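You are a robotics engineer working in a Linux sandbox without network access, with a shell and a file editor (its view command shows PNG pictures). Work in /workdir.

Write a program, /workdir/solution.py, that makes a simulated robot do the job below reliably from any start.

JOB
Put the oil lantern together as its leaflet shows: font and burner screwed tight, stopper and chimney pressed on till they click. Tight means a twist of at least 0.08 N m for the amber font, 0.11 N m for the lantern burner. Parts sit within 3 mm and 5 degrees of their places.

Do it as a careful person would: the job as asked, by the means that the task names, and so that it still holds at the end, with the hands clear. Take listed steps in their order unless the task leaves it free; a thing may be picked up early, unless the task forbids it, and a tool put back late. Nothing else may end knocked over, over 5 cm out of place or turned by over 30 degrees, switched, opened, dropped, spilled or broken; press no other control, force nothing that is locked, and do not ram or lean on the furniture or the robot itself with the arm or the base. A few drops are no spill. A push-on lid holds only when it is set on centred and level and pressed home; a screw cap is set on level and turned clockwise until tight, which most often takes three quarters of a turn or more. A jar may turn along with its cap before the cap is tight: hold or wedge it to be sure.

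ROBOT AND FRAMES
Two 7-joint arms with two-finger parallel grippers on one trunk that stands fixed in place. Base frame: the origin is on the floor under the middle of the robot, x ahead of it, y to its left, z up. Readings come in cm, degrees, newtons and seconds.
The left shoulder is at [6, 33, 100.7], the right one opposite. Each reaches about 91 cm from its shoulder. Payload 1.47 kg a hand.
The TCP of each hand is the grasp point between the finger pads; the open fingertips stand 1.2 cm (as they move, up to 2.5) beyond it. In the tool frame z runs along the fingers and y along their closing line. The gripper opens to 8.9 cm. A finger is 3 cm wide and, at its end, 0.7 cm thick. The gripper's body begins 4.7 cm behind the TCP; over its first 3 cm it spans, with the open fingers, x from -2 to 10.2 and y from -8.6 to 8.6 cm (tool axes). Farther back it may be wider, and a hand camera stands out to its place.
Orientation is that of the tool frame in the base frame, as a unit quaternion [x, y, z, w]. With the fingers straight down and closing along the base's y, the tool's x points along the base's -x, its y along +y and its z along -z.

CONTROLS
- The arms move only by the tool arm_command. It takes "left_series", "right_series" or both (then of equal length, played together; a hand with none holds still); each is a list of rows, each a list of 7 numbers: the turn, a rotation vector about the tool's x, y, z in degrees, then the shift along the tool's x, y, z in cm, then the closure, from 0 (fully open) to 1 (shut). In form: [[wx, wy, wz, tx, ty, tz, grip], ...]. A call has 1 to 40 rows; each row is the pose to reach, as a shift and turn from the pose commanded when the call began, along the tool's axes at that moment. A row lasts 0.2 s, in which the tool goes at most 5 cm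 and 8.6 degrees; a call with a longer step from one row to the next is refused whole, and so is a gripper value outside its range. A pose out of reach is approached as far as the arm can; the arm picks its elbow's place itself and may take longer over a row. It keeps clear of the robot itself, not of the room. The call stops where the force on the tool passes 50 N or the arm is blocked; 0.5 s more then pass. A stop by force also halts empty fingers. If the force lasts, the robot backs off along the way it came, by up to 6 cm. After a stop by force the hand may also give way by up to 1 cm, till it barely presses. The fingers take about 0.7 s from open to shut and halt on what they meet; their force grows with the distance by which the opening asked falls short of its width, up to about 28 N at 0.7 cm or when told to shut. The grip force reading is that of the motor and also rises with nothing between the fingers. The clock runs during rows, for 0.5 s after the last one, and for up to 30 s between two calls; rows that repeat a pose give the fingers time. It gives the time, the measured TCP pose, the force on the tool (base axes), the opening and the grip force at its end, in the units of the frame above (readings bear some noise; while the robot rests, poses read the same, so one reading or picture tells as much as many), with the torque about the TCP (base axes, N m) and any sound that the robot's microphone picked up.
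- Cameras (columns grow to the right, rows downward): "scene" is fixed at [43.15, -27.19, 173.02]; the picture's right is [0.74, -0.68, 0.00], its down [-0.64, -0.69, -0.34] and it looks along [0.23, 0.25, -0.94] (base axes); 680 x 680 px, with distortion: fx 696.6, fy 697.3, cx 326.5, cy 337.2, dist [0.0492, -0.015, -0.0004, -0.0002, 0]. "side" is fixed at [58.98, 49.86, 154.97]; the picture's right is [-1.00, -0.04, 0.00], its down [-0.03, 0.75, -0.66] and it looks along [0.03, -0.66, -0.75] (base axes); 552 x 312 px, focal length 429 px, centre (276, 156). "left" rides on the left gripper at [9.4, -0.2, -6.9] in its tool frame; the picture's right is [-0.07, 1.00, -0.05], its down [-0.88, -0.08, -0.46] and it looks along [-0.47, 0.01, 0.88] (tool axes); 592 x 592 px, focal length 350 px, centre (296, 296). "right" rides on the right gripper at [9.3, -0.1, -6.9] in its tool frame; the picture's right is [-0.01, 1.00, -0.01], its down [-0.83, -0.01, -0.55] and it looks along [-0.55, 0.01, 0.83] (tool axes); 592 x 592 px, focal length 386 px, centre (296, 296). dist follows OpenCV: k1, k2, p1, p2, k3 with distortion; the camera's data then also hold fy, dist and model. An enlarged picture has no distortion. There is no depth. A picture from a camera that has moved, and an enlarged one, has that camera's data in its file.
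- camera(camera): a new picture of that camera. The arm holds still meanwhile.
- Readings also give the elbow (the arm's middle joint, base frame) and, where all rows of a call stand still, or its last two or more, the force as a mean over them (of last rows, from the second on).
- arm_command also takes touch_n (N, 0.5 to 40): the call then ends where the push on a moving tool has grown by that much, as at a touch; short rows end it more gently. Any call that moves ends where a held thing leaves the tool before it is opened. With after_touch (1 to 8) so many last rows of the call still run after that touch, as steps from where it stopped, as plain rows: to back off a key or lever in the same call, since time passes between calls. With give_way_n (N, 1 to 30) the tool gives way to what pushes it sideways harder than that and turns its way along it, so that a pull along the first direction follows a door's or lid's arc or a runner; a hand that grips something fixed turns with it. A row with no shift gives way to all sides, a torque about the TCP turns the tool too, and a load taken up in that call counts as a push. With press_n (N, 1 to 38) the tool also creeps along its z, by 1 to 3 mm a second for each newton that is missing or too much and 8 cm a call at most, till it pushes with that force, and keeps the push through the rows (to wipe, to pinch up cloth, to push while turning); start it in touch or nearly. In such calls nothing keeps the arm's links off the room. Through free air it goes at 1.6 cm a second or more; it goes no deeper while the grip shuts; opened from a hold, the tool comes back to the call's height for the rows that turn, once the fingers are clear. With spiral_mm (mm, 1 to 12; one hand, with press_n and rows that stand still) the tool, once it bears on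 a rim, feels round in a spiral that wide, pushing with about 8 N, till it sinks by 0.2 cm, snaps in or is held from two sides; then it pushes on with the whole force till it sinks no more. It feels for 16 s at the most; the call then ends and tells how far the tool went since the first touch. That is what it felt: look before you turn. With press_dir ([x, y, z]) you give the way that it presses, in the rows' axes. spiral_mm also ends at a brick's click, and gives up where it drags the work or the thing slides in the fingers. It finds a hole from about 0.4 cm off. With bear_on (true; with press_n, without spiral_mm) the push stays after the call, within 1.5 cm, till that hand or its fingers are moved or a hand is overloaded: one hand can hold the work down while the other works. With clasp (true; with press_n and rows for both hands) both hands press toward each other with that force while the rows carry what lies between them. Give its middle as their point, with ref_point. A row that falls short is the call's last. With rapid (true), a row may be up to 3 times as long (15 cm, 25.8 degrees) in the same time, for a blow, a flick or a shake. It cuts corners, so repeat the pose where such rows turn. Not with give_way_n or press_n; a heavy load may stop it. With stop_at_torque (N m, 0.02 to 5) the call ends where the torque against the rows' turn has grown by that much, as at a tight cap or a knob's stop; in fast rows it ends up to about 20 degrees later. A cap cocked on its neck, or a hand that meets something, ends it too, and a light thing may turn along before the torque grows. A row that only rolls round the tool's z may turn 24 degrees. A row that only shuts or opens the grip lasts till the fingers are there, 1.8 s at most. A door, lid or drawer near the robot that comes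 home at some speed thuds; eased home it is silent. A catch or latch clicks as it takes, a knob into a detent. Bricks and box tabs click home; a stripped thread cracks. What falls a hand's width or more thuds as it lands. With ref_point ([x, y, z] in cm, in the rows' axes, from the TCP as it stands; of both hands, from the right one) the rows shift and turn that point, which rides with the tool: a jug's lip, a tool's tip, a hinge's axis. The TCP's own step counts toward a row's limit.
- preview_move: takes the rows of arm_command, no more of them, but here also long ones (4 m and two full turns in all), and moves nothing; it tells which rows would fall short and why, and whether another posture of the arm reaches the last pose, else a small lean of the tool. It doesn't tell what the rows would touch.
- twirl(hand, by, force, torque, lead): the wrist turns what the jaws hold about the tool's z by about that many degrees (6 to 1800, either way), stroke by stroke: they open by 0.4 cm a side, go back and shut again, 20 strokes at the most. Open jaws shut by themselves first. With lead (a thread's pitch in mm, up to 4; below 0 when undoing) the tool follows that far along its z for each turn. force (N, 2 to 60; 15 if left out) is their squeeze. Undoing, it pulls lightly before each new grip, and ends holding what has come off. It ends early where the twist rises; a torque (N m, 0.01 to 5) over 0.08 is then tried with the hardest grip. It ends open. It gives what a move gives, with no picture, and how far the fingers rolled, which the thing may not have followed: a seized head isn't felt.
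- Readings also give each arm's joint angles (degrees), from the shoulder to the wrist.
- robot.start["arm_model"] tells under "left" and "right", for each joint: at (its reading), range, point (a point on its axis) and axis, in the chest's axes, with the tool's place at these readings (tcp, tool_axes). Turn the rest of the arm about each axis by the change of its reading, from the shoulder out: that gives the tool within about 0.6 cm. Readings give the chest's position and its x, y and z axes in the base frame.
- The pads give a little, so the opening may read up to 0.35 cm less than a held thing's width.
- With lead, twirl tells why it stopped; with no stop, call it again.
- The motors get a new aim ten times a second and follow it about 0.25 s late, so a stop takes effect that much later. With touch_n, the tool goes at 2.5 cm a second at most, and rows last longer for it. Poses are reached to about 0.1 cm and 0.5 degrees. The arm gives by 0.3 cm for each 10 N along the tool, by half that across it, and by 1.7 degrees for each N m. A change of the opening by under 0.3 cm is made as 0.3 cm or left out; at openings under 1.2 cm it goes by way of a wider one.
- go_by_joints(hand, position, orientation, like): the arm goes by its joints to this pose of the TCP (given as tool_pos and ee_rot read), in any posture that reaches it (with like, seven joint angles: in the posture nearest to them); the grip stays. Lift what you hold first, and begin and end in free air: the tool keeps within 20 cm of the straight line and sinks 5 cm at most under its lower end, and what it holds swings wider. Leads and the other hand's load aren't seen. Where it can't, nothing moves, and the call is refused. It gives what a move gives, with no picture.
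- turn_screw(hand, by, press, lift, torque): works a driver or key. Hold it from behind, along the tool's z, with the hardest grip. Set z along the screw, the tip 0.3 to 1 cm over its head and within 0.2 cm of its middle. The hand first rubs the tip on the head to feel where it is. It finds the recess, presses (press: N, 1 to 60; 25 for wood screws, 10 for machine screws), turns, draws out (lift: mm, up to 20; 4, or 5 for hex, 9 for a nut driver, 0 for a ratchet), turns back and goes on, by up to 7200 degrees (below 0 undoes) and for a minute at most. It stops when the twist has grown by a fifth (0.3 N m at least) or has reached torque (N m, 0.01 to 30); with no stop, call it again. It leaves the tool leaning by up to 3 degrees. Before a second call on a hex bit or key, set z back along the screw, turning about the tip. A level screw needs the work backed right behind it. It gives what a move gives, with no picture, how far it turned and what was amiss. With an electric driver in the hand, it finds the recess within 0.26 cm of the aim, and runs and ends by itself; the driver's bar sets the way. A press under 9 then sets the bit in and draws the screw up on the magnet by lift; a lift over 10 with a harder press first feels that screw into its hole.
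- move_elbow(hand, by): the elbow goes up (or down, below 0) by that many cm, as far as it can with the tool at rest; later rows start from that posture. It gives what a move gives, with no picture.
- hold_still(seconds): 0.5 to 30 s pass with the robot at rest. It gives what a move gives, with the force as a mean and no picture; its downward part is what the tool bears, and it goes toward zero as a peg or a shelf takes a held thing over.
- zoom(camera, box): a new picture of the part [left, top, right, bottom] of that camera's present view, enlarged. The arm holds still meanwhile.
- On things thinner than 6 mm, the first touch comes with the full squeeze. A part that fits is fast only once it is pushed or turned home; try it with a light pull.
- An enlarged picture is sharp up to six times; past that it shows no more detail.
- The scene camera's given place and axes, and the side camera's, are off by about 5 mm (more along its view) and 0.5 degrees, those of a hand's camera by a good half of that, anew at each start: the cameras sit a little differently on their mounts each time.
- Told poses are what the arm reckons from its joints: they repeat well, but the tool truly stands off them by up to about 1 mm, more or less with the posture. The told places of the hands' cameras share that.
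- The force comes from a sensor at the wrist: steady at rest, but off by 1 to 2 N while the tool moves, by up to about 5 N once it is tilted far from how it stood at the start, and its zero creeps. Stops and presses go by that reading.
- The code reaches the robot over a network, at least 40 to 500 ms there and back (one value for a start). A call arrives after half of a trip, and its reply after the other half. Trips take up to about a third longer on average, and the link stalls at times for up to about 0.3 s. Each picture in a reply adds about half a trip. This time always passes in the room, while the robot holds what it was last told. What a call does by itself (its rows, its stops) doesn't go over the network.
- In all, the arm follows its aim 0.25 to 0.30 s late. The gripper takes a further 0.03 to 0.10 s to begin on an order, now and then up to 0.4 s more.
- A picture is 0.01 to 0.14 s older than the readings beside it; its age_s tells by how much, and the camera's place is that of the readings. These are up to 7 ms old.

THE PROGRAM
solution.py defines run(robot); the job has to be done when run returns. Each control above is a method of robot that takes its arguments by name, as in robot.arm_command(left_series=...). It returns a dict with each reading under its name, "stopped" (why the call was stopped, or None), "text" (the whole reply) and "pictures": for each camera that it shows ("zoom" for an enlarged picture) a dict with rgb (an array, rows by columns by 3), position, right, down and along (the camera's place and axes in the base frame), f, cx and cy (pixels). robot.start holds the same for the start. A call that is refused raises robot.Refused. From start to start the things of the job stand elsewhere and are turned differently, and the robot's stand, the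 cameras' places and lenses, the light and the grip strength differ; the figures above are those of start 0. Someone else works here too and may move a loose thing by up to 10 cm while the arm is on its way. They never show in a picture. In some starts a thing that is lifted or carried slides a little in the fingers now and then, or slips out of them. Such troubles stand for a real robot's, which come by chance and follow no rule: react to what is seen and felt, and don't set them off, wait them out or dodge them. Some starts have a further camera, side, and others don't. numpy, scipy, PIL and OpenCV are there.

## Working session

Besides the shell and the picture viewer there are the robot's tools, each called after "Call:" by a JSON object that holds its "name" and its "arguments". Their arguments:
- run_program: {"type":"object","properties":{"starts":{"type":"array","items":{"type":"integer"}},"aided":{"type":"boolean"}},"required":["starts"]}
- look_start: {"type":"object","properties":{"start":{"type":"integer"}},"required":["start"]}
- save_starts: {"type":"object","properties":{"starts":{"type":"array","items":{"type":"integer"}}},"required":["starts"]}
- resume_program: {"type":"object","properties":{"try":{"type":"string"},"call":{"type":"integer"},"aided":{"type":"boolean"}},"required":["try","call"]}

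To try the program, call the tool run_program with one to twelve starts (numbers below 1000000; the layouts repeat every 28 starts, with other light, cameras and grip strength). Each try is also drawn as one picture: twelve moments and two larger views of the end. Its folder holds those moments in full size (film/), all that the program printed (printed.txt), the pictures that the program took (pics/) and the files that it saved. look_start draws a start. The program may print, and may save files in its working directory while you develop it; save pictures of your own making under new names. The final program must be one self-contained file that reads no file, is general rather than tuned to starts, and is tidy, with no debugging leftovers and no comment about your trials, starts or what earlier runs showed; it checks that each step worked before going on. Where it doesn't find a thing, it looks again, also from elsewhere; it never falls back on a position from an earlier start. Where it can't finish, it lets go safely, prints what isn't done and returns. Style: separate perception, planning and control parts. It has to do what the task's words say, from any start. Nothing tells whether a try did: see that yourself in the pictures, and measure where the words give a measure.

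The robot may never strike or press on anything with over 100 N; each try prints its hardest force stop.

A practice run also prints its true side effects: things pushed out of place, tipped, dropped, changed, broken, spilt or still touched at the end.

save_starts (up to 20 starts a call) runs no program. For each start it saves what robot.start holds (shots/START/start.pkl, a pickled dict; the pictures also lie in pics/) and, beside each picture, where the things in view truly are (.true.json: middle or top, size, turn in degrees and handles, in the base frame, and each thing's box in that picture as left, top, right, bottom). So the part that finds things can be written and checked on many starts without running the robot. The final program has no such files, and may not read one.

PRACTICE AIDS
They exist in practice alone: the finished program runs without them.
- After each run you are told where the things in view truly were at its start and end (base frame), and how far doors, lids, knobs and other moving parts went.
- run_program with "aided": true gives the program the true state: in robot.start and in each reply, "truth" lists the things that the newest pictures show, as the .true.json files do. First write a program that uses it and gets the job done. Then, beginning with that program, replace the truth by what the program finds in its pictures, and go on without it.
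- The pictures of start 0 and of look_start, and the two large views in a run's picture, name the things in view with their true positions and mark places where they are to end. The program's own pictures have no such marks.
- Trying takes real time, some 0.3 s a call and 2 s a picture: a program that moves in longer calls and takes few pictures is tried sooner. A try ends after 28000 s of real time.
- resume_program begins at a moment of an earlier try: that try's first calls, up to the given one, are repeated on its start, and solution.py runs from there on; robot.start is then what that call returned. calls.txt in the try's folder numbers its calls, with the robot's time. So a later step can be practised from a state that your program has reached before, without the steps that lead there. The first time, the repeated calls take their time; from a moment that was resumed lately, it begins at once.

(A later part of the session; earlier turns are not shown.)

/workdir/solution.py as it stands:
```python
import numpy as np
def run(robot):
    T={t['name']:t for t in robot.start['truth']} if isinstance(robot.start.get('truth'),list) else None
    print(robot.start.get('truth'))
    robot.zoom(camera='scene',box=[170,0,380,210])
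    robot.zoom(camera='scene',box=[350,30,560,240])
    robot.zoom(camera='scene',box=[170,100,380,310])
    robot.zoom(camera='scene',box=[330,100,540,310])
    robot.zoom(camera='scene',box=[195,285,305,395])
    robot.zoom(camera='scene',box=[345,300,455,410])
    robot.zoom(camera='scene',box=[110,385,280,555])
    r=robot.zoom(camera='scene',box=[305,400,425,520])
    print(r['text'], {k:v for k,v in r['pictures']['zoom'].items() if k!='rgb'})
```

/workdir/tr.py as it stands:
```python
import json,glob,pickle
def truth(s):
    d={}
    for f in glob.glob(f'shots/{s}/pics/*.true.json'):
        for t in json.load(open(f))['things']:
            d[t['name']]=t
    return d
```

Call:
{"name": "run_program", "arguments": {"starts": [19], "aided": true}}

```text
start 19: the program ran to its end; ended at 2 s after 8 calls; force stops 0; side effects: none; picture: runs/003_start19/film.png
truly, at the start (base frame, cm): lantern foot middle [75.9, -15.7, 75.5], turned -116.0 degrees; shade ring middle [61.6, -11.8, 75.1], turned -102.0 degrees; round wick middle [63.3, 5.6, 75.4], turned -100.0 degrees; flame spreader middle [64.8, 2.9, 74.9], turned -88.0 degrees; opal shade middle [68.6, -31.5, 77.5], turned -90.0 degrees; amber font middle [75.3, 3.1, 76.8], turned 177.0 degrees; filler stopper middle [55.1, 14.1, 74.5], turned 32.0 degrees; lantern burner middle [58.4, 9.7, 76.3], turned -49.0 degrees; glass chimney middle [56.6, -25.9, 79.9], turned 175.0 degrees; burner holder middle [60.0, 8.5, 73.7], turned -49.0 degrees; red peg light middle [62.5, 17.7, 75.3], turned -174.0 degrees; yellow peg light middle [62.1, 21.0, 75.3], turned -174.0 degrees; red peg light middle [61.8, 24.4, 75.3], turned -174.0 degrees; blue peg light middle [66.2, 18.1,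 75.3], turned -174.0 degrees
truly, at the end (base frame, cm): lantern foot middle [75.9, -15.7, 75.5], turned -116.0 degrees; shade ring middle [61.6, -11.8, 75.1], turned -102.0 degrees; round wick middle [63.3, 5.6, 75.4], turned -100.0 degrees; flame spreader middle [64.8, 2.9, 74.9], turned -88.0 degrees; opal shade middle [68.6, -31.5, 77.5], turned -90.0 degrees; amber font middle [75.3, 3.1, 76.8], turned 177.0 degrees; filler stopper middle [55.1, 14.1, 74.5], turned 32.0 degrees; lantern burner middle [58.4, 9.7, 76.3], turned -49.0 degrees; glass chimney middle [56.6, -25.9, 79.9], turned 175.0 degrees; burner holder middle [60.0, 8.5, 73.7], turned -49.0 degrees; red peg light middle [62.5, 17.7, 75.3], turned -174.0 degrees; yellow peg light middle [62.1, 21.0, 75.3], turned -174.0 degrees; red peg light middle [61.8, 24.4, 75.3], turned -174.0 degrees; blue peg light middle [66.2, 18.1, 75.3], turned -174.0 degrees
[{'name': 'lantern foot', 'centre': [75.9, -15.7, 75.5], 'size': [10.1, 10.1, 4.8], 'yaw': -116.0, 'tilt': 0, 'foot_top_z': [73.2, 77.9]}, {'name': 'shade ring', 'centre': [61.6, -11.8, 75.1], 'size': [11.6, 11.6, 3.9], 'yaw': -102.0, 'tilt': 0, 'foot_top_z': [73.2, 77.0]}, {'name': 'round wick', 'centre': [63.3, 5.6, 75.4], 'size': [1.9, 1.9, 2.4], 'yaw': -100.0, 'tilt': 0, 'foot_top_z': [74.3, 76.6]}, {'name': 'flame spreader', 'centre': [64.8, 2.9, 74.9], 'size': [1.7, 1.7, 2.6], 'yaw': -88.0, 'tilt': 0, 'foot_top_z': [73.6, 76.1]}, {'name': 'opal shade', 'centre': [68.6, -31.5, 77.5], 'size': [12.2, 11.9, 8.6], 'yaw': -90.0, 'tilt': 0, 'foot_top_z': [73.2, 81.8]}, {'name': 'amber font', 'centre': [75.3, 3.1, 76.8], 'size': [8.9, 8.9, 7.3], 'yaw': 177.0, 'tilt': 0, 'foot_top_z': [73.2, 80.5]}, {'name': 'filler stopper', 'centre': [55.1, 14.1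, 74.5], 'size': [1.4, 1.4, 1.6], 'yaw': 32.0, 'tilt': 0, 'foot_top_z': [73.7, 75.3]}, {'name': 'lantern burner', 'centre': [58.4, 9.7, 76.3], 'size': [4.9, 5.7, 5.5], 'yaw': -49.0, 'tilt': 0, 'foot_top_z': [73.6, 79.1]}, {'name': 'glass chimney', 'centre': [56.6, -25.9, 79.9], 'size': [5.6, 5.6, 13.4], 'yaw': 175.0, 'tilt': 0, 'foot_top_z': [73.2, 86.5]}, {'name': 'burner holder', 'centre': [60.0, 8.5, 73.7], 'size': [18.8, 5.5, 1.1], 'yaw': -49.0, 'tilt': 0, 'foot_top_z': [73.2, 74.3]}, {'name': 'red peg light', 'centre': [62.5, 17.7, 75.3], 'size': [1.2, 1.2, 3.5], 'yaw': -174.0, 'tilt': 0, 'foot_top_z': [73.6, 77.0]}, {'name': 'yellow peg light', 'centre': [62.1, 21.0, 75.3], 'size': [1.2, 1.2, 3.5], 'yaw': -174.0, 'tilt': 0, 'foot_top_z': [73.6, 77.0]}, {'name': 'red peg light', 'centre': [61.8, 24.4, 75.3], 'size': [1.2, 1.2, 3.5], 'yaw': -174.0, 'tilt': 0, 'foot_top_z': [73.6, 77.0]}, {'name': 'blue peg light', 'centre': [66.2, 18.1, 75.3], 'size': [1.2, 1.2, 3.5], 'yaw': -174.0, 'tilt': 0, 'foot_top_z': [73.6, 77.0]}]
5.67 times; it has an f, cx and cy of its own {'position': array([ 35.63, -10.66, 173.59]), 'right': array([ 0.0858, -0.9963,  0.    ]), 'down': array([-0.9215, -0.0794, -0.3801]), 'along': array([ 0.3787,  0.0326, -0.925 ]), 'f': 4765.1, 'cx': 201.8, 'cy': -302.7, 'age_s': 0.044}
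```

```bash
cd /workdir; ls runs/003_start19 runs/003_start19/pics; cat runs/003_start19/calls.txt; cat > mont.py <<'E'
import sys,cv2,numpy as np
out,cols,size=sys.argv[1],int(sys.argv[2]),int(sys.argv[3])
ims=[]
for f in sys.argv[4:]:
    im=cv2.imread(f); h,w=im.shape[:2]; k=size/max(h,w)
    im=cv2.resize(im,(round(w*k),round(h*k)),interpolation=cv2.INTER_AREA if k<1 else cv2.INTER_CUBIC)
    c=np.zeros((size,size,3),np.uint8); c[:im.shape[0],:im.shape[1]]=im
    cv2.putText(c,f.replace('runs/','').replace('/pics','')[-34:-4],(4,14),0,0.45,(0,255,255),1)
    ims.append(c)
while len(ims)%cols: ims.append(np.zeros_like(ims[0]))
cv2.imwrite(out,np.vstack([np.hstack(ims[i:i+cols]) for i in range(0,len(ims),cols)]))
E
python3 mont.py v/a.png 2 680 $(ls runs/003_start19/pics/*zoom*.png | head -4); python3 mont.py v/b.png 2 680 $(ls runs/003_start19/pics/*zoom*.png | tail -4)
```

```text
runs/003_start19:
calls.txt
film
film.png
pics
printed.txt
solution.py

runs/003_start19/pics:
000_left.json
000_left.png
000_right.json
000_right.png
000_scene.json
000_scene.png
000_side.json
000_side.png
001_zoom.json
001_zoom.png
002_zoom.json
002_zoom.png
003_zoom.json
003_zoom.png
004_zoom.json
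004_zoom.png
005_zoom.json
005_zoom.png
006_zoom.json
006_zoom.png
007_zoom.json
007_zoom.png
008_zoom.json
008_zoom.png
1 0.1 s zoom
2 0.4 s zoom
3 0.7 s zoom
4 0.9 s zoom
5 1.1 s zoom
6 1.4 s zoom
7 1.6 s zoom
8 2.0 s zoom
```

View /workdir/v/a.png

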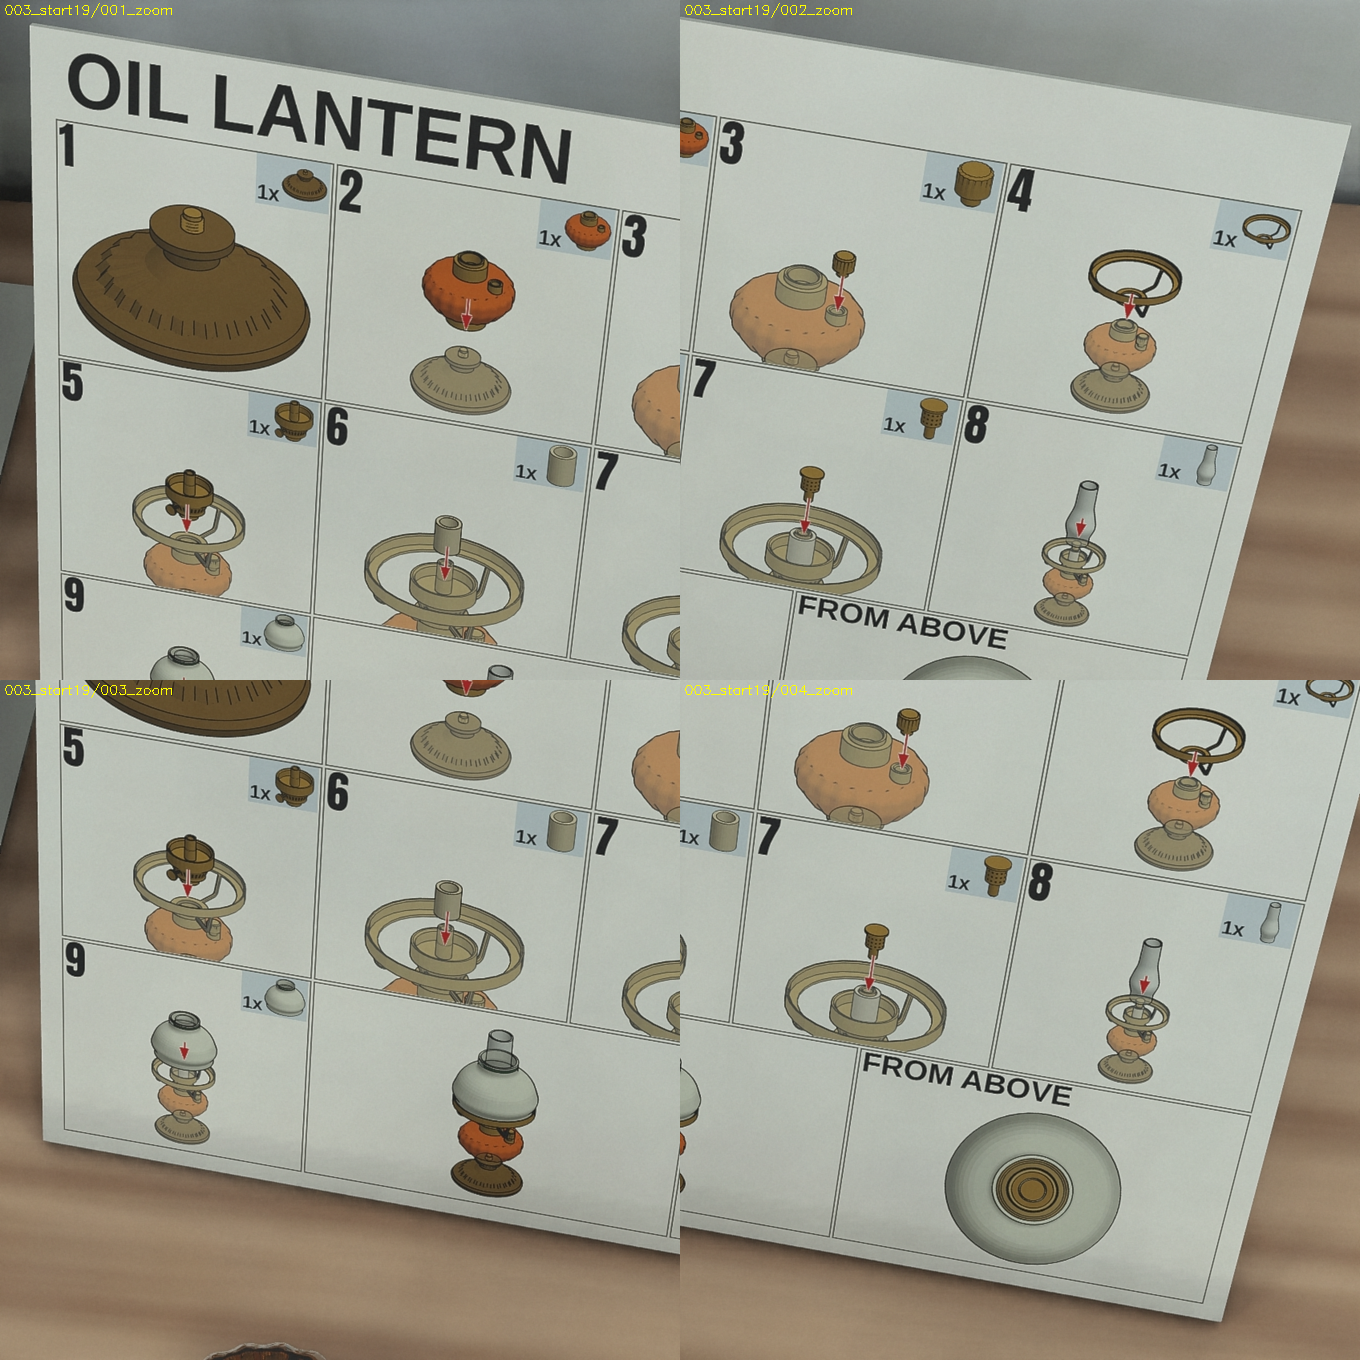

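View /workdir/v/b.png

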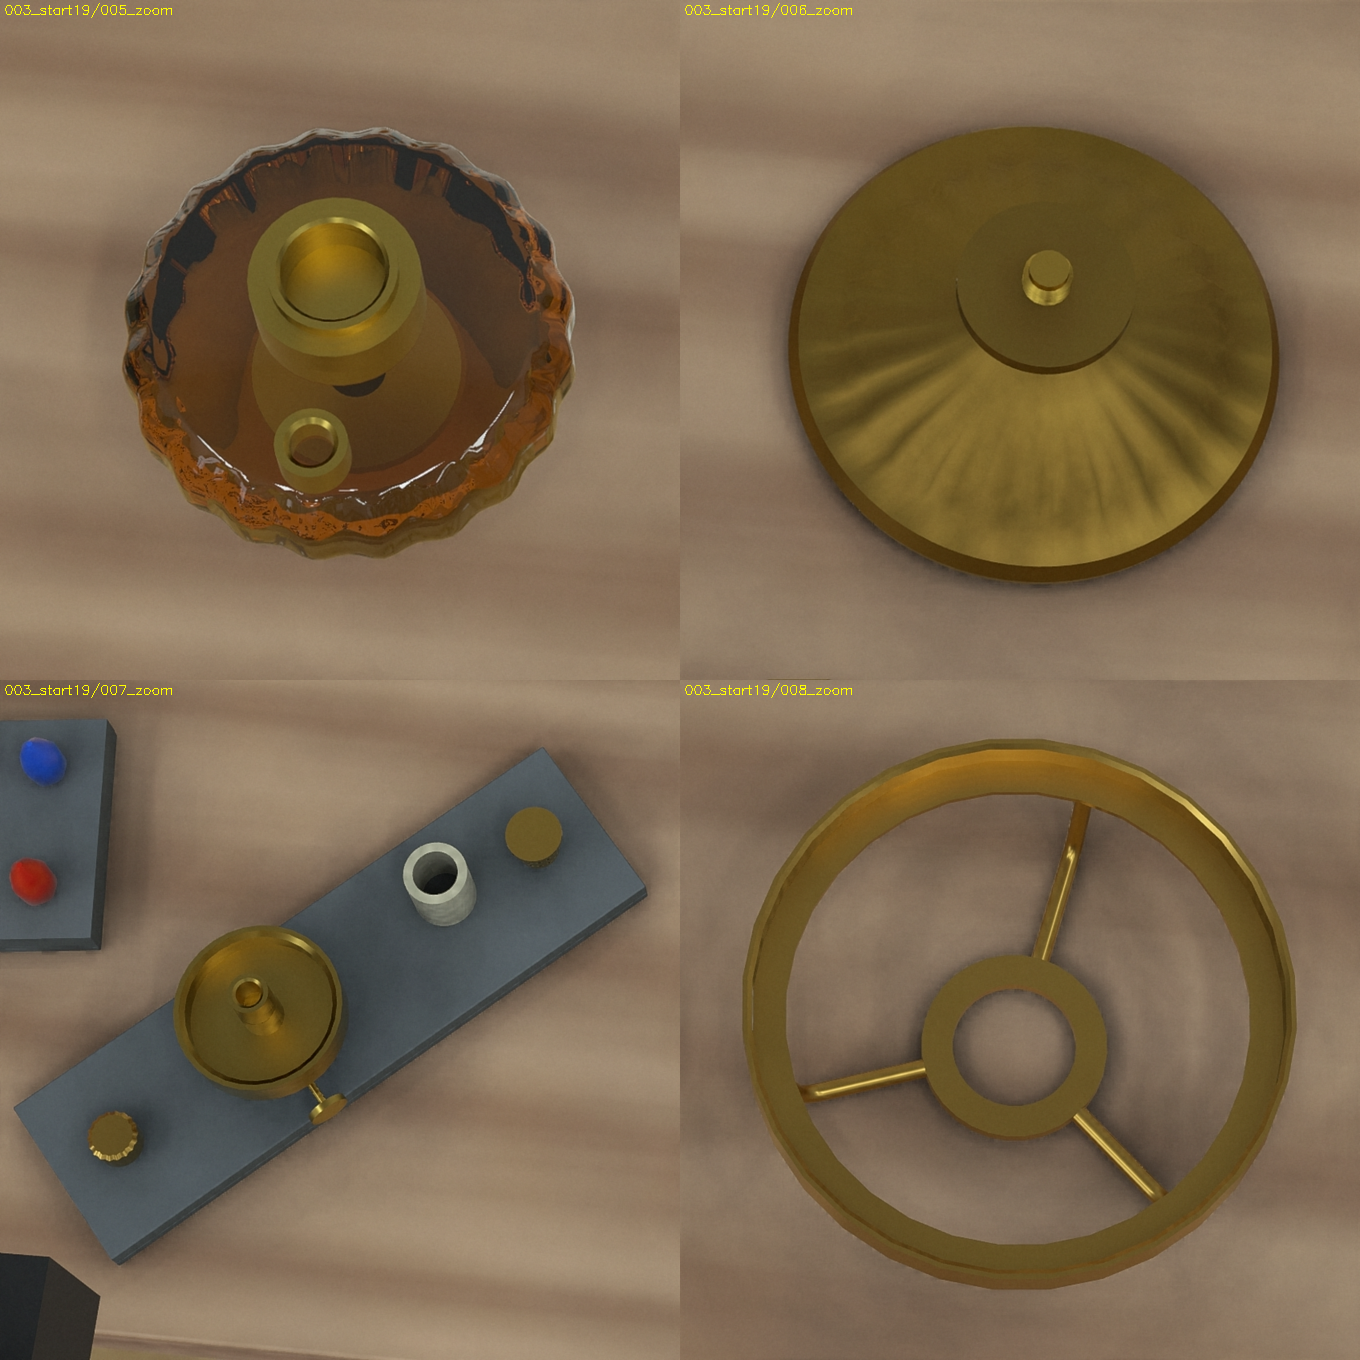

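```bash
cd /workdir
cat > xlib.py <<'E'
import numpy as np, pickle
from scipy.spatial.transform import Rotation as Ro
def orient(az,tilt):
    """tool x (camera side) towards azimuth az; fingers lean by tilt towards az"""
    a,t=np.radians(az),np.radians(tilt)
    h=np.array([np.cos(a),np.sin(a),0]);u=np.array([0,0,1.])
    z=np.sin(t)*h-np.cos(t)*u; x=np.cos(t)*h+np.sin(t)*u
    return np.column_stack([x,np.cross(z,x),z])
class Arm:
    def __init__(s,robot,name,W):
        s.r,s.n,s.W=robot,name,W
        s.g=0. if robot.start[name+'_gripper_width']>8.7 else (1. if robot.start[name+'_grasp_force']>10 else 1-robot.start[name+'_gripper_width']/8.87)
    def pose(s):
        d=s.W['last']; return np.array(d[s.n+'_tool_pos']),Ro.from_quat(d[s.n+'_ee_rot']).as_matrix()
    def upd(s,d,tag=''):
        s.W['last']={**s.W['last'],**d}
        for t in d.get('truth') or []: s.W['T'][t['name']]=t
        n=s.n
        extra=[l for l in d['text'].split('\n') if not l.startswith(('left_','right_','chest','t:'))]
        if tag is not None: print(tag,d.get('t'),d.get(n+'_tool_pos'),'F',d.get(n+'_ft_force'),'M',d.get(n+'_moment'),'w',d.get(n+'_gripper_width'),d.get(n+'_grasp_force'),'j7',d.get(n+'_joint angles',[0])[-1],'|',' '.join(extra)[:400])
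        return d
    def cmd(s,rows,tag='',**k):
        s.g=rows[-1][6]
        return s.upd(s.r.arm_command(**{s.n+'_series':[[float(x) for x in r] for r in rows]},**k),tag)
    def go(s,p=None,R=None,g=None,step=4.,ang=8.,tag=None,**k):
        p0,R0=s.pose(); p=p0 if p is None else np.array(p,float); R=R0 if R is None else R
        g=s.g if g is None else g
        w=np.degrees(Ro.from_matrix(R0.T@R).as_rotvec()); t=R0.T@(p-p0)
        n=int(max(1,np.ceil(np.linalg.norm(w)/ang),np.ceil(np.linalg.norm(t)/step)))
        return s.cmd([[*(w*i/n),*(t*i/n),g] for i in range(1,n+1)],tag,**k)
    def rel(s,d,**k): return s.go(s.pose()[0]+d,**k)
    def joints(s,p,R,tag=None,**k):
        return s.upd(s.r.go_by_joints(hand=s.n,position=[float(x) for x in p],orientation=Ro.from_matrix(R).as_quat().tolist(),**k),tag)
    def grip(s,g,tag='grip'): return s.cmd([[0,0,0,0,0,0,g]],tag)
    def width(s,w,tag=None): return s.grip(1-w/8.87,tag)
    def mount(s):
        if s.n+'m' not in s.W:
            d=s.r.camera(camera=s.n); c=d['pictures'][s.n]; p,R=s.pose()
            s.W[s.n+'m']=(R.T@(c['position']-p),R.T@np.column_stack([c['right'],c['down'],c['along']]),c['f'])
        return s.W[s.n+'m']
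    def zoom(s,P,rad):
        cp,cR,f=s.mount(); p,R=s.pose()
        q=(R@cR).T@(np.array(P)-p-R@cp); u,v=296+f*q[:2]/q[2]; h=min(295,max(49.4,f*rad/q[2]))
        u=np.clip(u,h,592-h); v=np.clip(v,h,592-h)
        d=s.r.zoom(camera=s.n,box=[int(u-h),int(v-h),int(u-h)+int(2*h),int(v-h)+int(2*h)])
        for t in d.get('truth') or []: s.W['T'][t['name']]=t
        return d
def setup(robot):
    W={'last':dict(robot.start),'T':{t['name']:t for t in robot.start.get('truth') or []}}
    return W,Arm(robot,'left',W),Arm(robot,'right',W)
def fixzoom(robot,W,cam,P,rad):
    if cam not in W: W[cam]=robot.camera(camera=cam)['pictures'][cam]
    c=W[cam]; q=np.array([c['right'],c['down'],c['along']])@(np.array(P)-c['position'])
    u,v=np.array([c['cx'],c['cy']])+c['f']*q[:2]/q[2]; h=c['f']*rad/q[2]; H,Wd=c['rgb'].shape[:2]
    u=np.clip(u,h,Wd-h); v=np.clip(v,h,H-h)
    d=robot.zoom(camera=cam,box=[int(u-h),int(v-h),int(u+h),int(v+h)])
    for t in d.get('truth') or []: W['T'][t['name']]=t
    return d
E
cat > e1.py <<'E'
def run(robot):
    W,L,R=setup(robot); T=W['T']
    C=lambda n:np.array(T[n]['centre'])
    z=T['lantern foot']['foot_top_z'][0]
    # low side views, camera under the hand
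    R.go([38,-24,92],orient(180,-40),tag='R')
    R.go([44,-20,z+11],orient(180,-45),tag='R')
    for n,r in [('glass chimney',8),('opal shade',7),('shade ring',7),('lantern foot',6),('amber font',5.5)]: R.zoom(C(n),r)
    R.go([48,-14,z+16],orient(180,-45),tag='R')
    for n,r in [('lantern foot',6),('opal shade',7)]: R.zoom(C(n),r)
    R.go([40,-30,100],orient(180,0),tag='R')
    L.go([38,8,92],orient(180,-40),tag='L')
    L.go([52,8,z+10],orient(180,-45),tag='L')
    for n,r in [('filler stopper',1.5),('lantern burner',4),('round wick',2),('flame spreader',2),('amber font',5.5)]: L.zoom(C(n),r)
    L.go([44,8,z+10],orient(180,-45),tag='L')
    L.go([42,8,100],orient(180,0),tag='L')
    L.joints([42,-8,102],orient(90,-58),tag='L')
    for az in (180,270):
        R.go([42,-25,98],orient(az,0),tag='R')
        for g in (0,.5,1):
            R.grip(g)
            L.zoom(R.pose()[0]+[0,0,3],10)
            if az==180: robot.camera(camera='right')
E
cat xlib.py e1.py > solution.py
python3 -c "
from tr import *
import numpy as np
N=['lantern foot','amber font','shade ring','opal shade','glass chimney','filler stopper','lantern burner','round wick','flame spreader']
for s in range(28):
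    d=truth(s)
    print(s,' '.join('%s %.0f/%.0f'%(n.split()[1][:4],np.hypot(d[n]['centre'][0]-6,d[n]['centre'][1]-33),np.hypot(d[n]['centre'][0]-6,d[n]['centre'][1]+33)) for n in N if n in d))
"
```

```text
0 foot 80/71 font 79/82 ring 67/55 shad 88/66 chim 81/53 stop 55/68 burn 59/66 wick 62/64 spre 66/65
1 foot 82/66 font 75/80 ring 68/49 shad 90/63 chim 85/53 stop 56/67 burn 57/63 wick 58/57 spre 62/57
2 foot 75/72 font 79/92 ring 53/63 shad 64/45 chim 50/53 stop 71/94 burn 67/89 wick 64/82 spre 62/79
3 foot 78/68 font 73/79 ring 66/53 shad 96/71 chim 79/52 stop 56/72 burn 57/68 wick 59/66 spre 60/63
4 foot 84/72 font 88/63 ring 71/56 shad 71/80 chim 80/51 stop 56/68 burn 58/65 wick 61/63 spre 65/62
5 foot 81/65 font 93/60 ring 69/51 shad 71/73 chim 77/50 stop 53/67 burn 55/62 wick 57/58 spre 60/56
6 foot 78/72 font 74/83 ring 69/57 shad 91/66 chim 78/56 stop 54/69 burn 55/65 wick 57/62 spre 60/59
7 foot 82/71 font 74/78 ring 68/54 shad 90/61 chim 74/46 stop 56/71 burn 57/67 wick 58/64 spre 61/61
8 foot 83/73 font 95/68 ring 68/55 shad 71/75 chim 74/49 stop 54/69 burn 56/65 wick 57/61 spre 60/60
9 foot 84/71 font 74/81 ring 68/56 shad 93/68 chim 83/54 stop 56/73 burn 57/69 wick 60/66 spre 61/63
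10 foot 78/74 font 69/77 ring 67/58 shad 91/71 chim 77/55 stop 51/73 burn 52/69 wick 57/66 spre 58/64
11 foot 79/74 font 69/78 ring 69/61 shad 88/68 chim 70/50 stop 53/70 burn 55/67 wick 58/63 spre 61/63
12 foot 88/68 font 96/63 ring 73/53 shad 73/76 chim 81/48 stop 59/63 burn 63/61 wick 68/62 spre 71/61
13 foot 75/73 font 69/82 ring 69/58 shad 85/63 chim 73/51 stop 56/73 burn 56/68 wick 56/63 spre 58/61
14 foot 75/70 font 69/80 ring 62/56 shad 90/72 chim 74/58 stop 57/76 burn 56/71 wick 57/67 spre 57/64
15 foot 79/68 font 76/76 ring 72/53 shad 90/64 chim 78/48 stop 58/67 burn 60/64 wick 64/64 spre 67/62
16 foot 85/70 font 79/81 ring 70/54 shad 92/61 chim 85/50 stop 57/68 burn 60/66 wick 64/64 spre 66/63
17 foot 85/69 font 94/67 ring 72/54 shad 79/80 chim 79/49 stop 64/67 burn 63/62 wick 63/58 spre 62/54
18 foot 85/71 font 68/77 ring 71/57 shad 95/67 chim 77/51 stop 57/71 burn 57/67 wick 58/61 spre 61/61
19 foot 85/72 font 75/78 ring 71/60 shad 90/63 chim 78/51 stop 53/68 burn 57/68 wick 64/69 spre 66/69
20 foot 87/72 font 74/72 ring 72/55 shad 93/63 chim 82/52 stop 60/70 burn 61/67 wick 65/64 spre 66/62
21 foot 82/68 font 76/77 ring 76/51 shad 90/64 chim 86/54 stop 59/66 burn 60/62 wick 63/59 spre 64/56
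22 foot 78/72 font 69/79 ring 67/57 shad 92/66 chim 71/49 stop 50/68 burn 53/66 wick 55/62 spre 59/62
23 foot 84/70 font 73/75 ring 71/51 shad 95/67 chim 83/52 stop 54/66 burn 57/63 wick 62/63 spre 64/61
24 foot 77/68 font 68/76 ring 66/56 shad 95/69 chim 80/56 stop 57/71 burn 58/67 wick 58/63 spre 61/62
25 foot 86/68 font 98/68 ring 68/53 shad 74/75 chim 91/58 stop 53/66 burn 55/62 wick 57/59 spre 61/58
26 foot 86/71 font 80/83 ring 70/56 shad 98/68 chim 82/55 stop 66/75 burn 66/71 wick 65/67 spre 68/64
27 foot 80/69 font 76/75 ring 72/55 shad 101/70 chim 92/59 stop 58/70 burn 59/65 wick 60/61 spre 62/59
```

Call:
{"name": "run_program", "arguments": {"starts": [19], "aided": true}}

```text
start 19: the program ran to its end; ended at 39 s after 40 calls; force stops 0; side effects: none; picture: runs/004_start19/film.png
truly, at the start (base frame, cm): lantern foot middle [75.9, -15.7, 75.5], turned -116.0 degrees; shade ring middle [61.6, -11.8, 75.1], turned -102.0 degrees; round wick middle [63.3, 5.6, 75.4], turned -100.0 degrees; flame spreader middle [64.8, 2.9, 74.9], turned -88.0 degrees; opal shade middle [68.6, -31.5, 77.5], turned -90.0 degrees; amber font middle [75.3, 3.1, 76.8], turned 177.0 degrees; filler stopper middle [55.1, 14.1, 74.5], turned 32.0 degrees; lantern burner middle [58.4, 9.7, 76.3], turned -49.0 degrees; glass chimney middle [56.6, -25.9, 79.9], turned 175.0 degrees; burner holder middle [60.0, 8.5, 73.7], turned -49.0 degrees; red peg light middle [62.5, 17.7, 75.3], turned -174.0 degrees; yellow peg light middle [62.1, 21.0, 75.3], turned -174.0 degrees; red peg light middle [61.8, 24.4, 75.3], turned -174.0 degrees; blue peg light middle [66.2, 18.1, 75.3], turned -174.0 degrees
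truly, at the end (base frame, cm): lantern foot middle [75.9, -15.7, 75.5], turned -116.0 degrees; shade ring middle [61.6, -11.8, 75.1], turned -102.0 degrees; round wick middle [63.3, 5.6, 75.4], turned -100.0 degrees; flame spreader middle [64.8, 2.9, 74.9], turned -88.0 degrees; opal shade middle [68.6, -31.5, 77.5], turned -90.0 degrees; amber font middle [75.3, 3.1, 76.8], turned 177.0 degrees; filler stopper middle [55.1, 14.1, 74.5], turned 32.0 degrees; lantern burner middle [58.4, 9.7, 76.3], turned -49.0 degrees; glass chimney middle [56.6, -25.9, 79.9], turned 175.0 degrees; burner holder middle [60.0, 8.5, 73.7], turned -49.0 degrees; red peg light middle [62.5, 17.7, 75.3], turned -174.0 degrees; yellow peg light middle [62.1, 21.0, 75.3], turned -174.0 degrees; blue peg light middle [66.2, 18.1, 75.3], turned -174.0 degrees
| right joints allow a turn about the tool's z of: [280.0, -130.0]
R 5.9 [47.96, -13.93, 89.21] F [0.4, -0.9, 0.0] M [0.09, 0.05, 0.1] w 8.88 0.2 j7 -64.7 | right joints allow a turn about the tool's z of: [240.0, -110.0]
R 8.4 [39.95, -30.05, 99.98] F [0.3, -0.1, -0.2] M [0.01, 0.05, -0.01] w 8.88 0.1 j7 -151.1 | right joints allow a turn about the tool's z of: [360.0, -70.0]
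L 10.3 [37.97, 7.95, 92.03] F [0.7, 0.1, -0.3] M [-0.02, 0.07, -0.01] w 8.88 0.1 j7 -92.0 | left joints allow a turn about the tool's z of: [90.0, -350.0]
L 12.2 [52.05, 8.02, 83.18] F [0.7, -0.2, -0.2] M [0.01, 0.06, 0.03] w 8.88 0.1 j7 -52.9 | left joints allow a turn about the tool's z of: [120.0, -230.0]
L 14.9 [43.99, 8.07, 83.28] F [0.5, -0.4, -0.4] M [0.03, 0.01, 0.05] w 8.88 0.0 j7 -46.1 | left joints allow a turn about the tool's z of: [120.0, -220.0]
L 17.6 [42.14, 7.93, 99.89] F [0.0, 0.1, 0.1] M [-0.02, 0.0, -0.01] w 8.88 0.1 j7 -146.9 | left joints allow a turn about the tool's z of: [30.0, -320.0]
L 23.5 [41.96, -7.97, 101.95] F [-0.2, -0.6, -0.3] M [0.01, -0.02, 0.03] w 8.88 0.1 j7 71.3 | 
R 24.7 [42.05, -24.97, 98.05] F [0.5, -0.5, -0.4] M [0.07, 0.05, -0.01] w 8.88 0.1 j7 -148.6 | right joints allow a turn about the tool's z of: [350.0, -60.0]
grip 25.6 [41.99, -25.0, 97.97] F [-0.1, -0.1, 0.3] M [0.02, -0.01, 0.0] w 8.88 0.1 j7 -148.6 | right joints allow a turn about the tool's z of: [350.0, -60.0]
grip 27.4 [42.0, -25.0, 97.98] F [0.0, 0.0, 0.3] M [0.0, 0.0, 0.0] w 4.44 0.1 j7 -148.6 | right joints allow a turn about the tool's z of: [350.0, -60.0]
grip 29.3 [42.0, -25.0, 97.98] F [0.0, 0.0, 0.3] M [0.0, 0.0, 0.0] w 0.0 15.0 j7 -148.6 | right joints allow a turn about the tool's z of: [350.0, -60.0]
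R 33.4 [41.97, -25.03, 98.1] F [0.1, -0.3, -0.2] M [0.04, 0.02, 0.0] w 0.0 15.4 j7 -175.3 | right hand out of reach, approached as far as the arm can: row 11 (row 11: joint 2, 7 at its end (1 is at the shoulder); short by 0.1 cm and 5.0 degrees) right joints allow a turn about the tool's z of: [360.0, 0.0]
grip 35.7 [41.97, -24.92, 98.05] F [0.1, 0.1, 0.1] M [-0.01, 0.02, 0.0] w 8.88 0.0 j7 -175.2 | right joints allow a turn about the tool's z of: [360.0, 0.0]
grip 37.2 [41.98, -24.93, 98.06] F [0.0, 0.0, 0.1] M [0.0, 0.01, 0.0] w 4.41 0.0 j7 -175.2 | right joints allow a turn about the tool's z of: [360.0, 0.0]
grip 38.8 [41.98, -24.93, 98.06] F [-0.2, 0.1, 0.0] M [-0.02, -0.01, 0.0] w 0.0 22.4 j7 -175.2 | right joints allow a turn about the tool's z of: [360.0, 0.0]
```

```bash
cd /workdir; D=runs/004_start19/pics; ls $D/*.png | xargs -n1 basename | tr '\n' ' '; Z=($(ls $D/*zoom.png)); python3 mont.py v/a.png 3 592 ${Z[@]:0:5} ${Z[11]}; python3 mont.py v/b.png 2 592 ${Z[@]:7:4};  python3 mont.py v/c.png 3 500 ${Z[@]:12:6}
```

```text
000_left.png 000_right.png 000_scene.png 000_side.png 003_right.png 004_zoom.png 005_zoom.png 006_zoom.png 007_zoom.png 008_zoom.png 011_zoom.png 012_zoom.png 017_left.png 018_zoom.png 019_zoom.png 020_zoom.png 021_zoom.png 022_zoom.png 030_zoom.png 031_right.png 033_zoom.png 034_right.png 037_zoom.png 038_right.png 042_zoom.png 044_zoom.png 046_zoom.png 
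```

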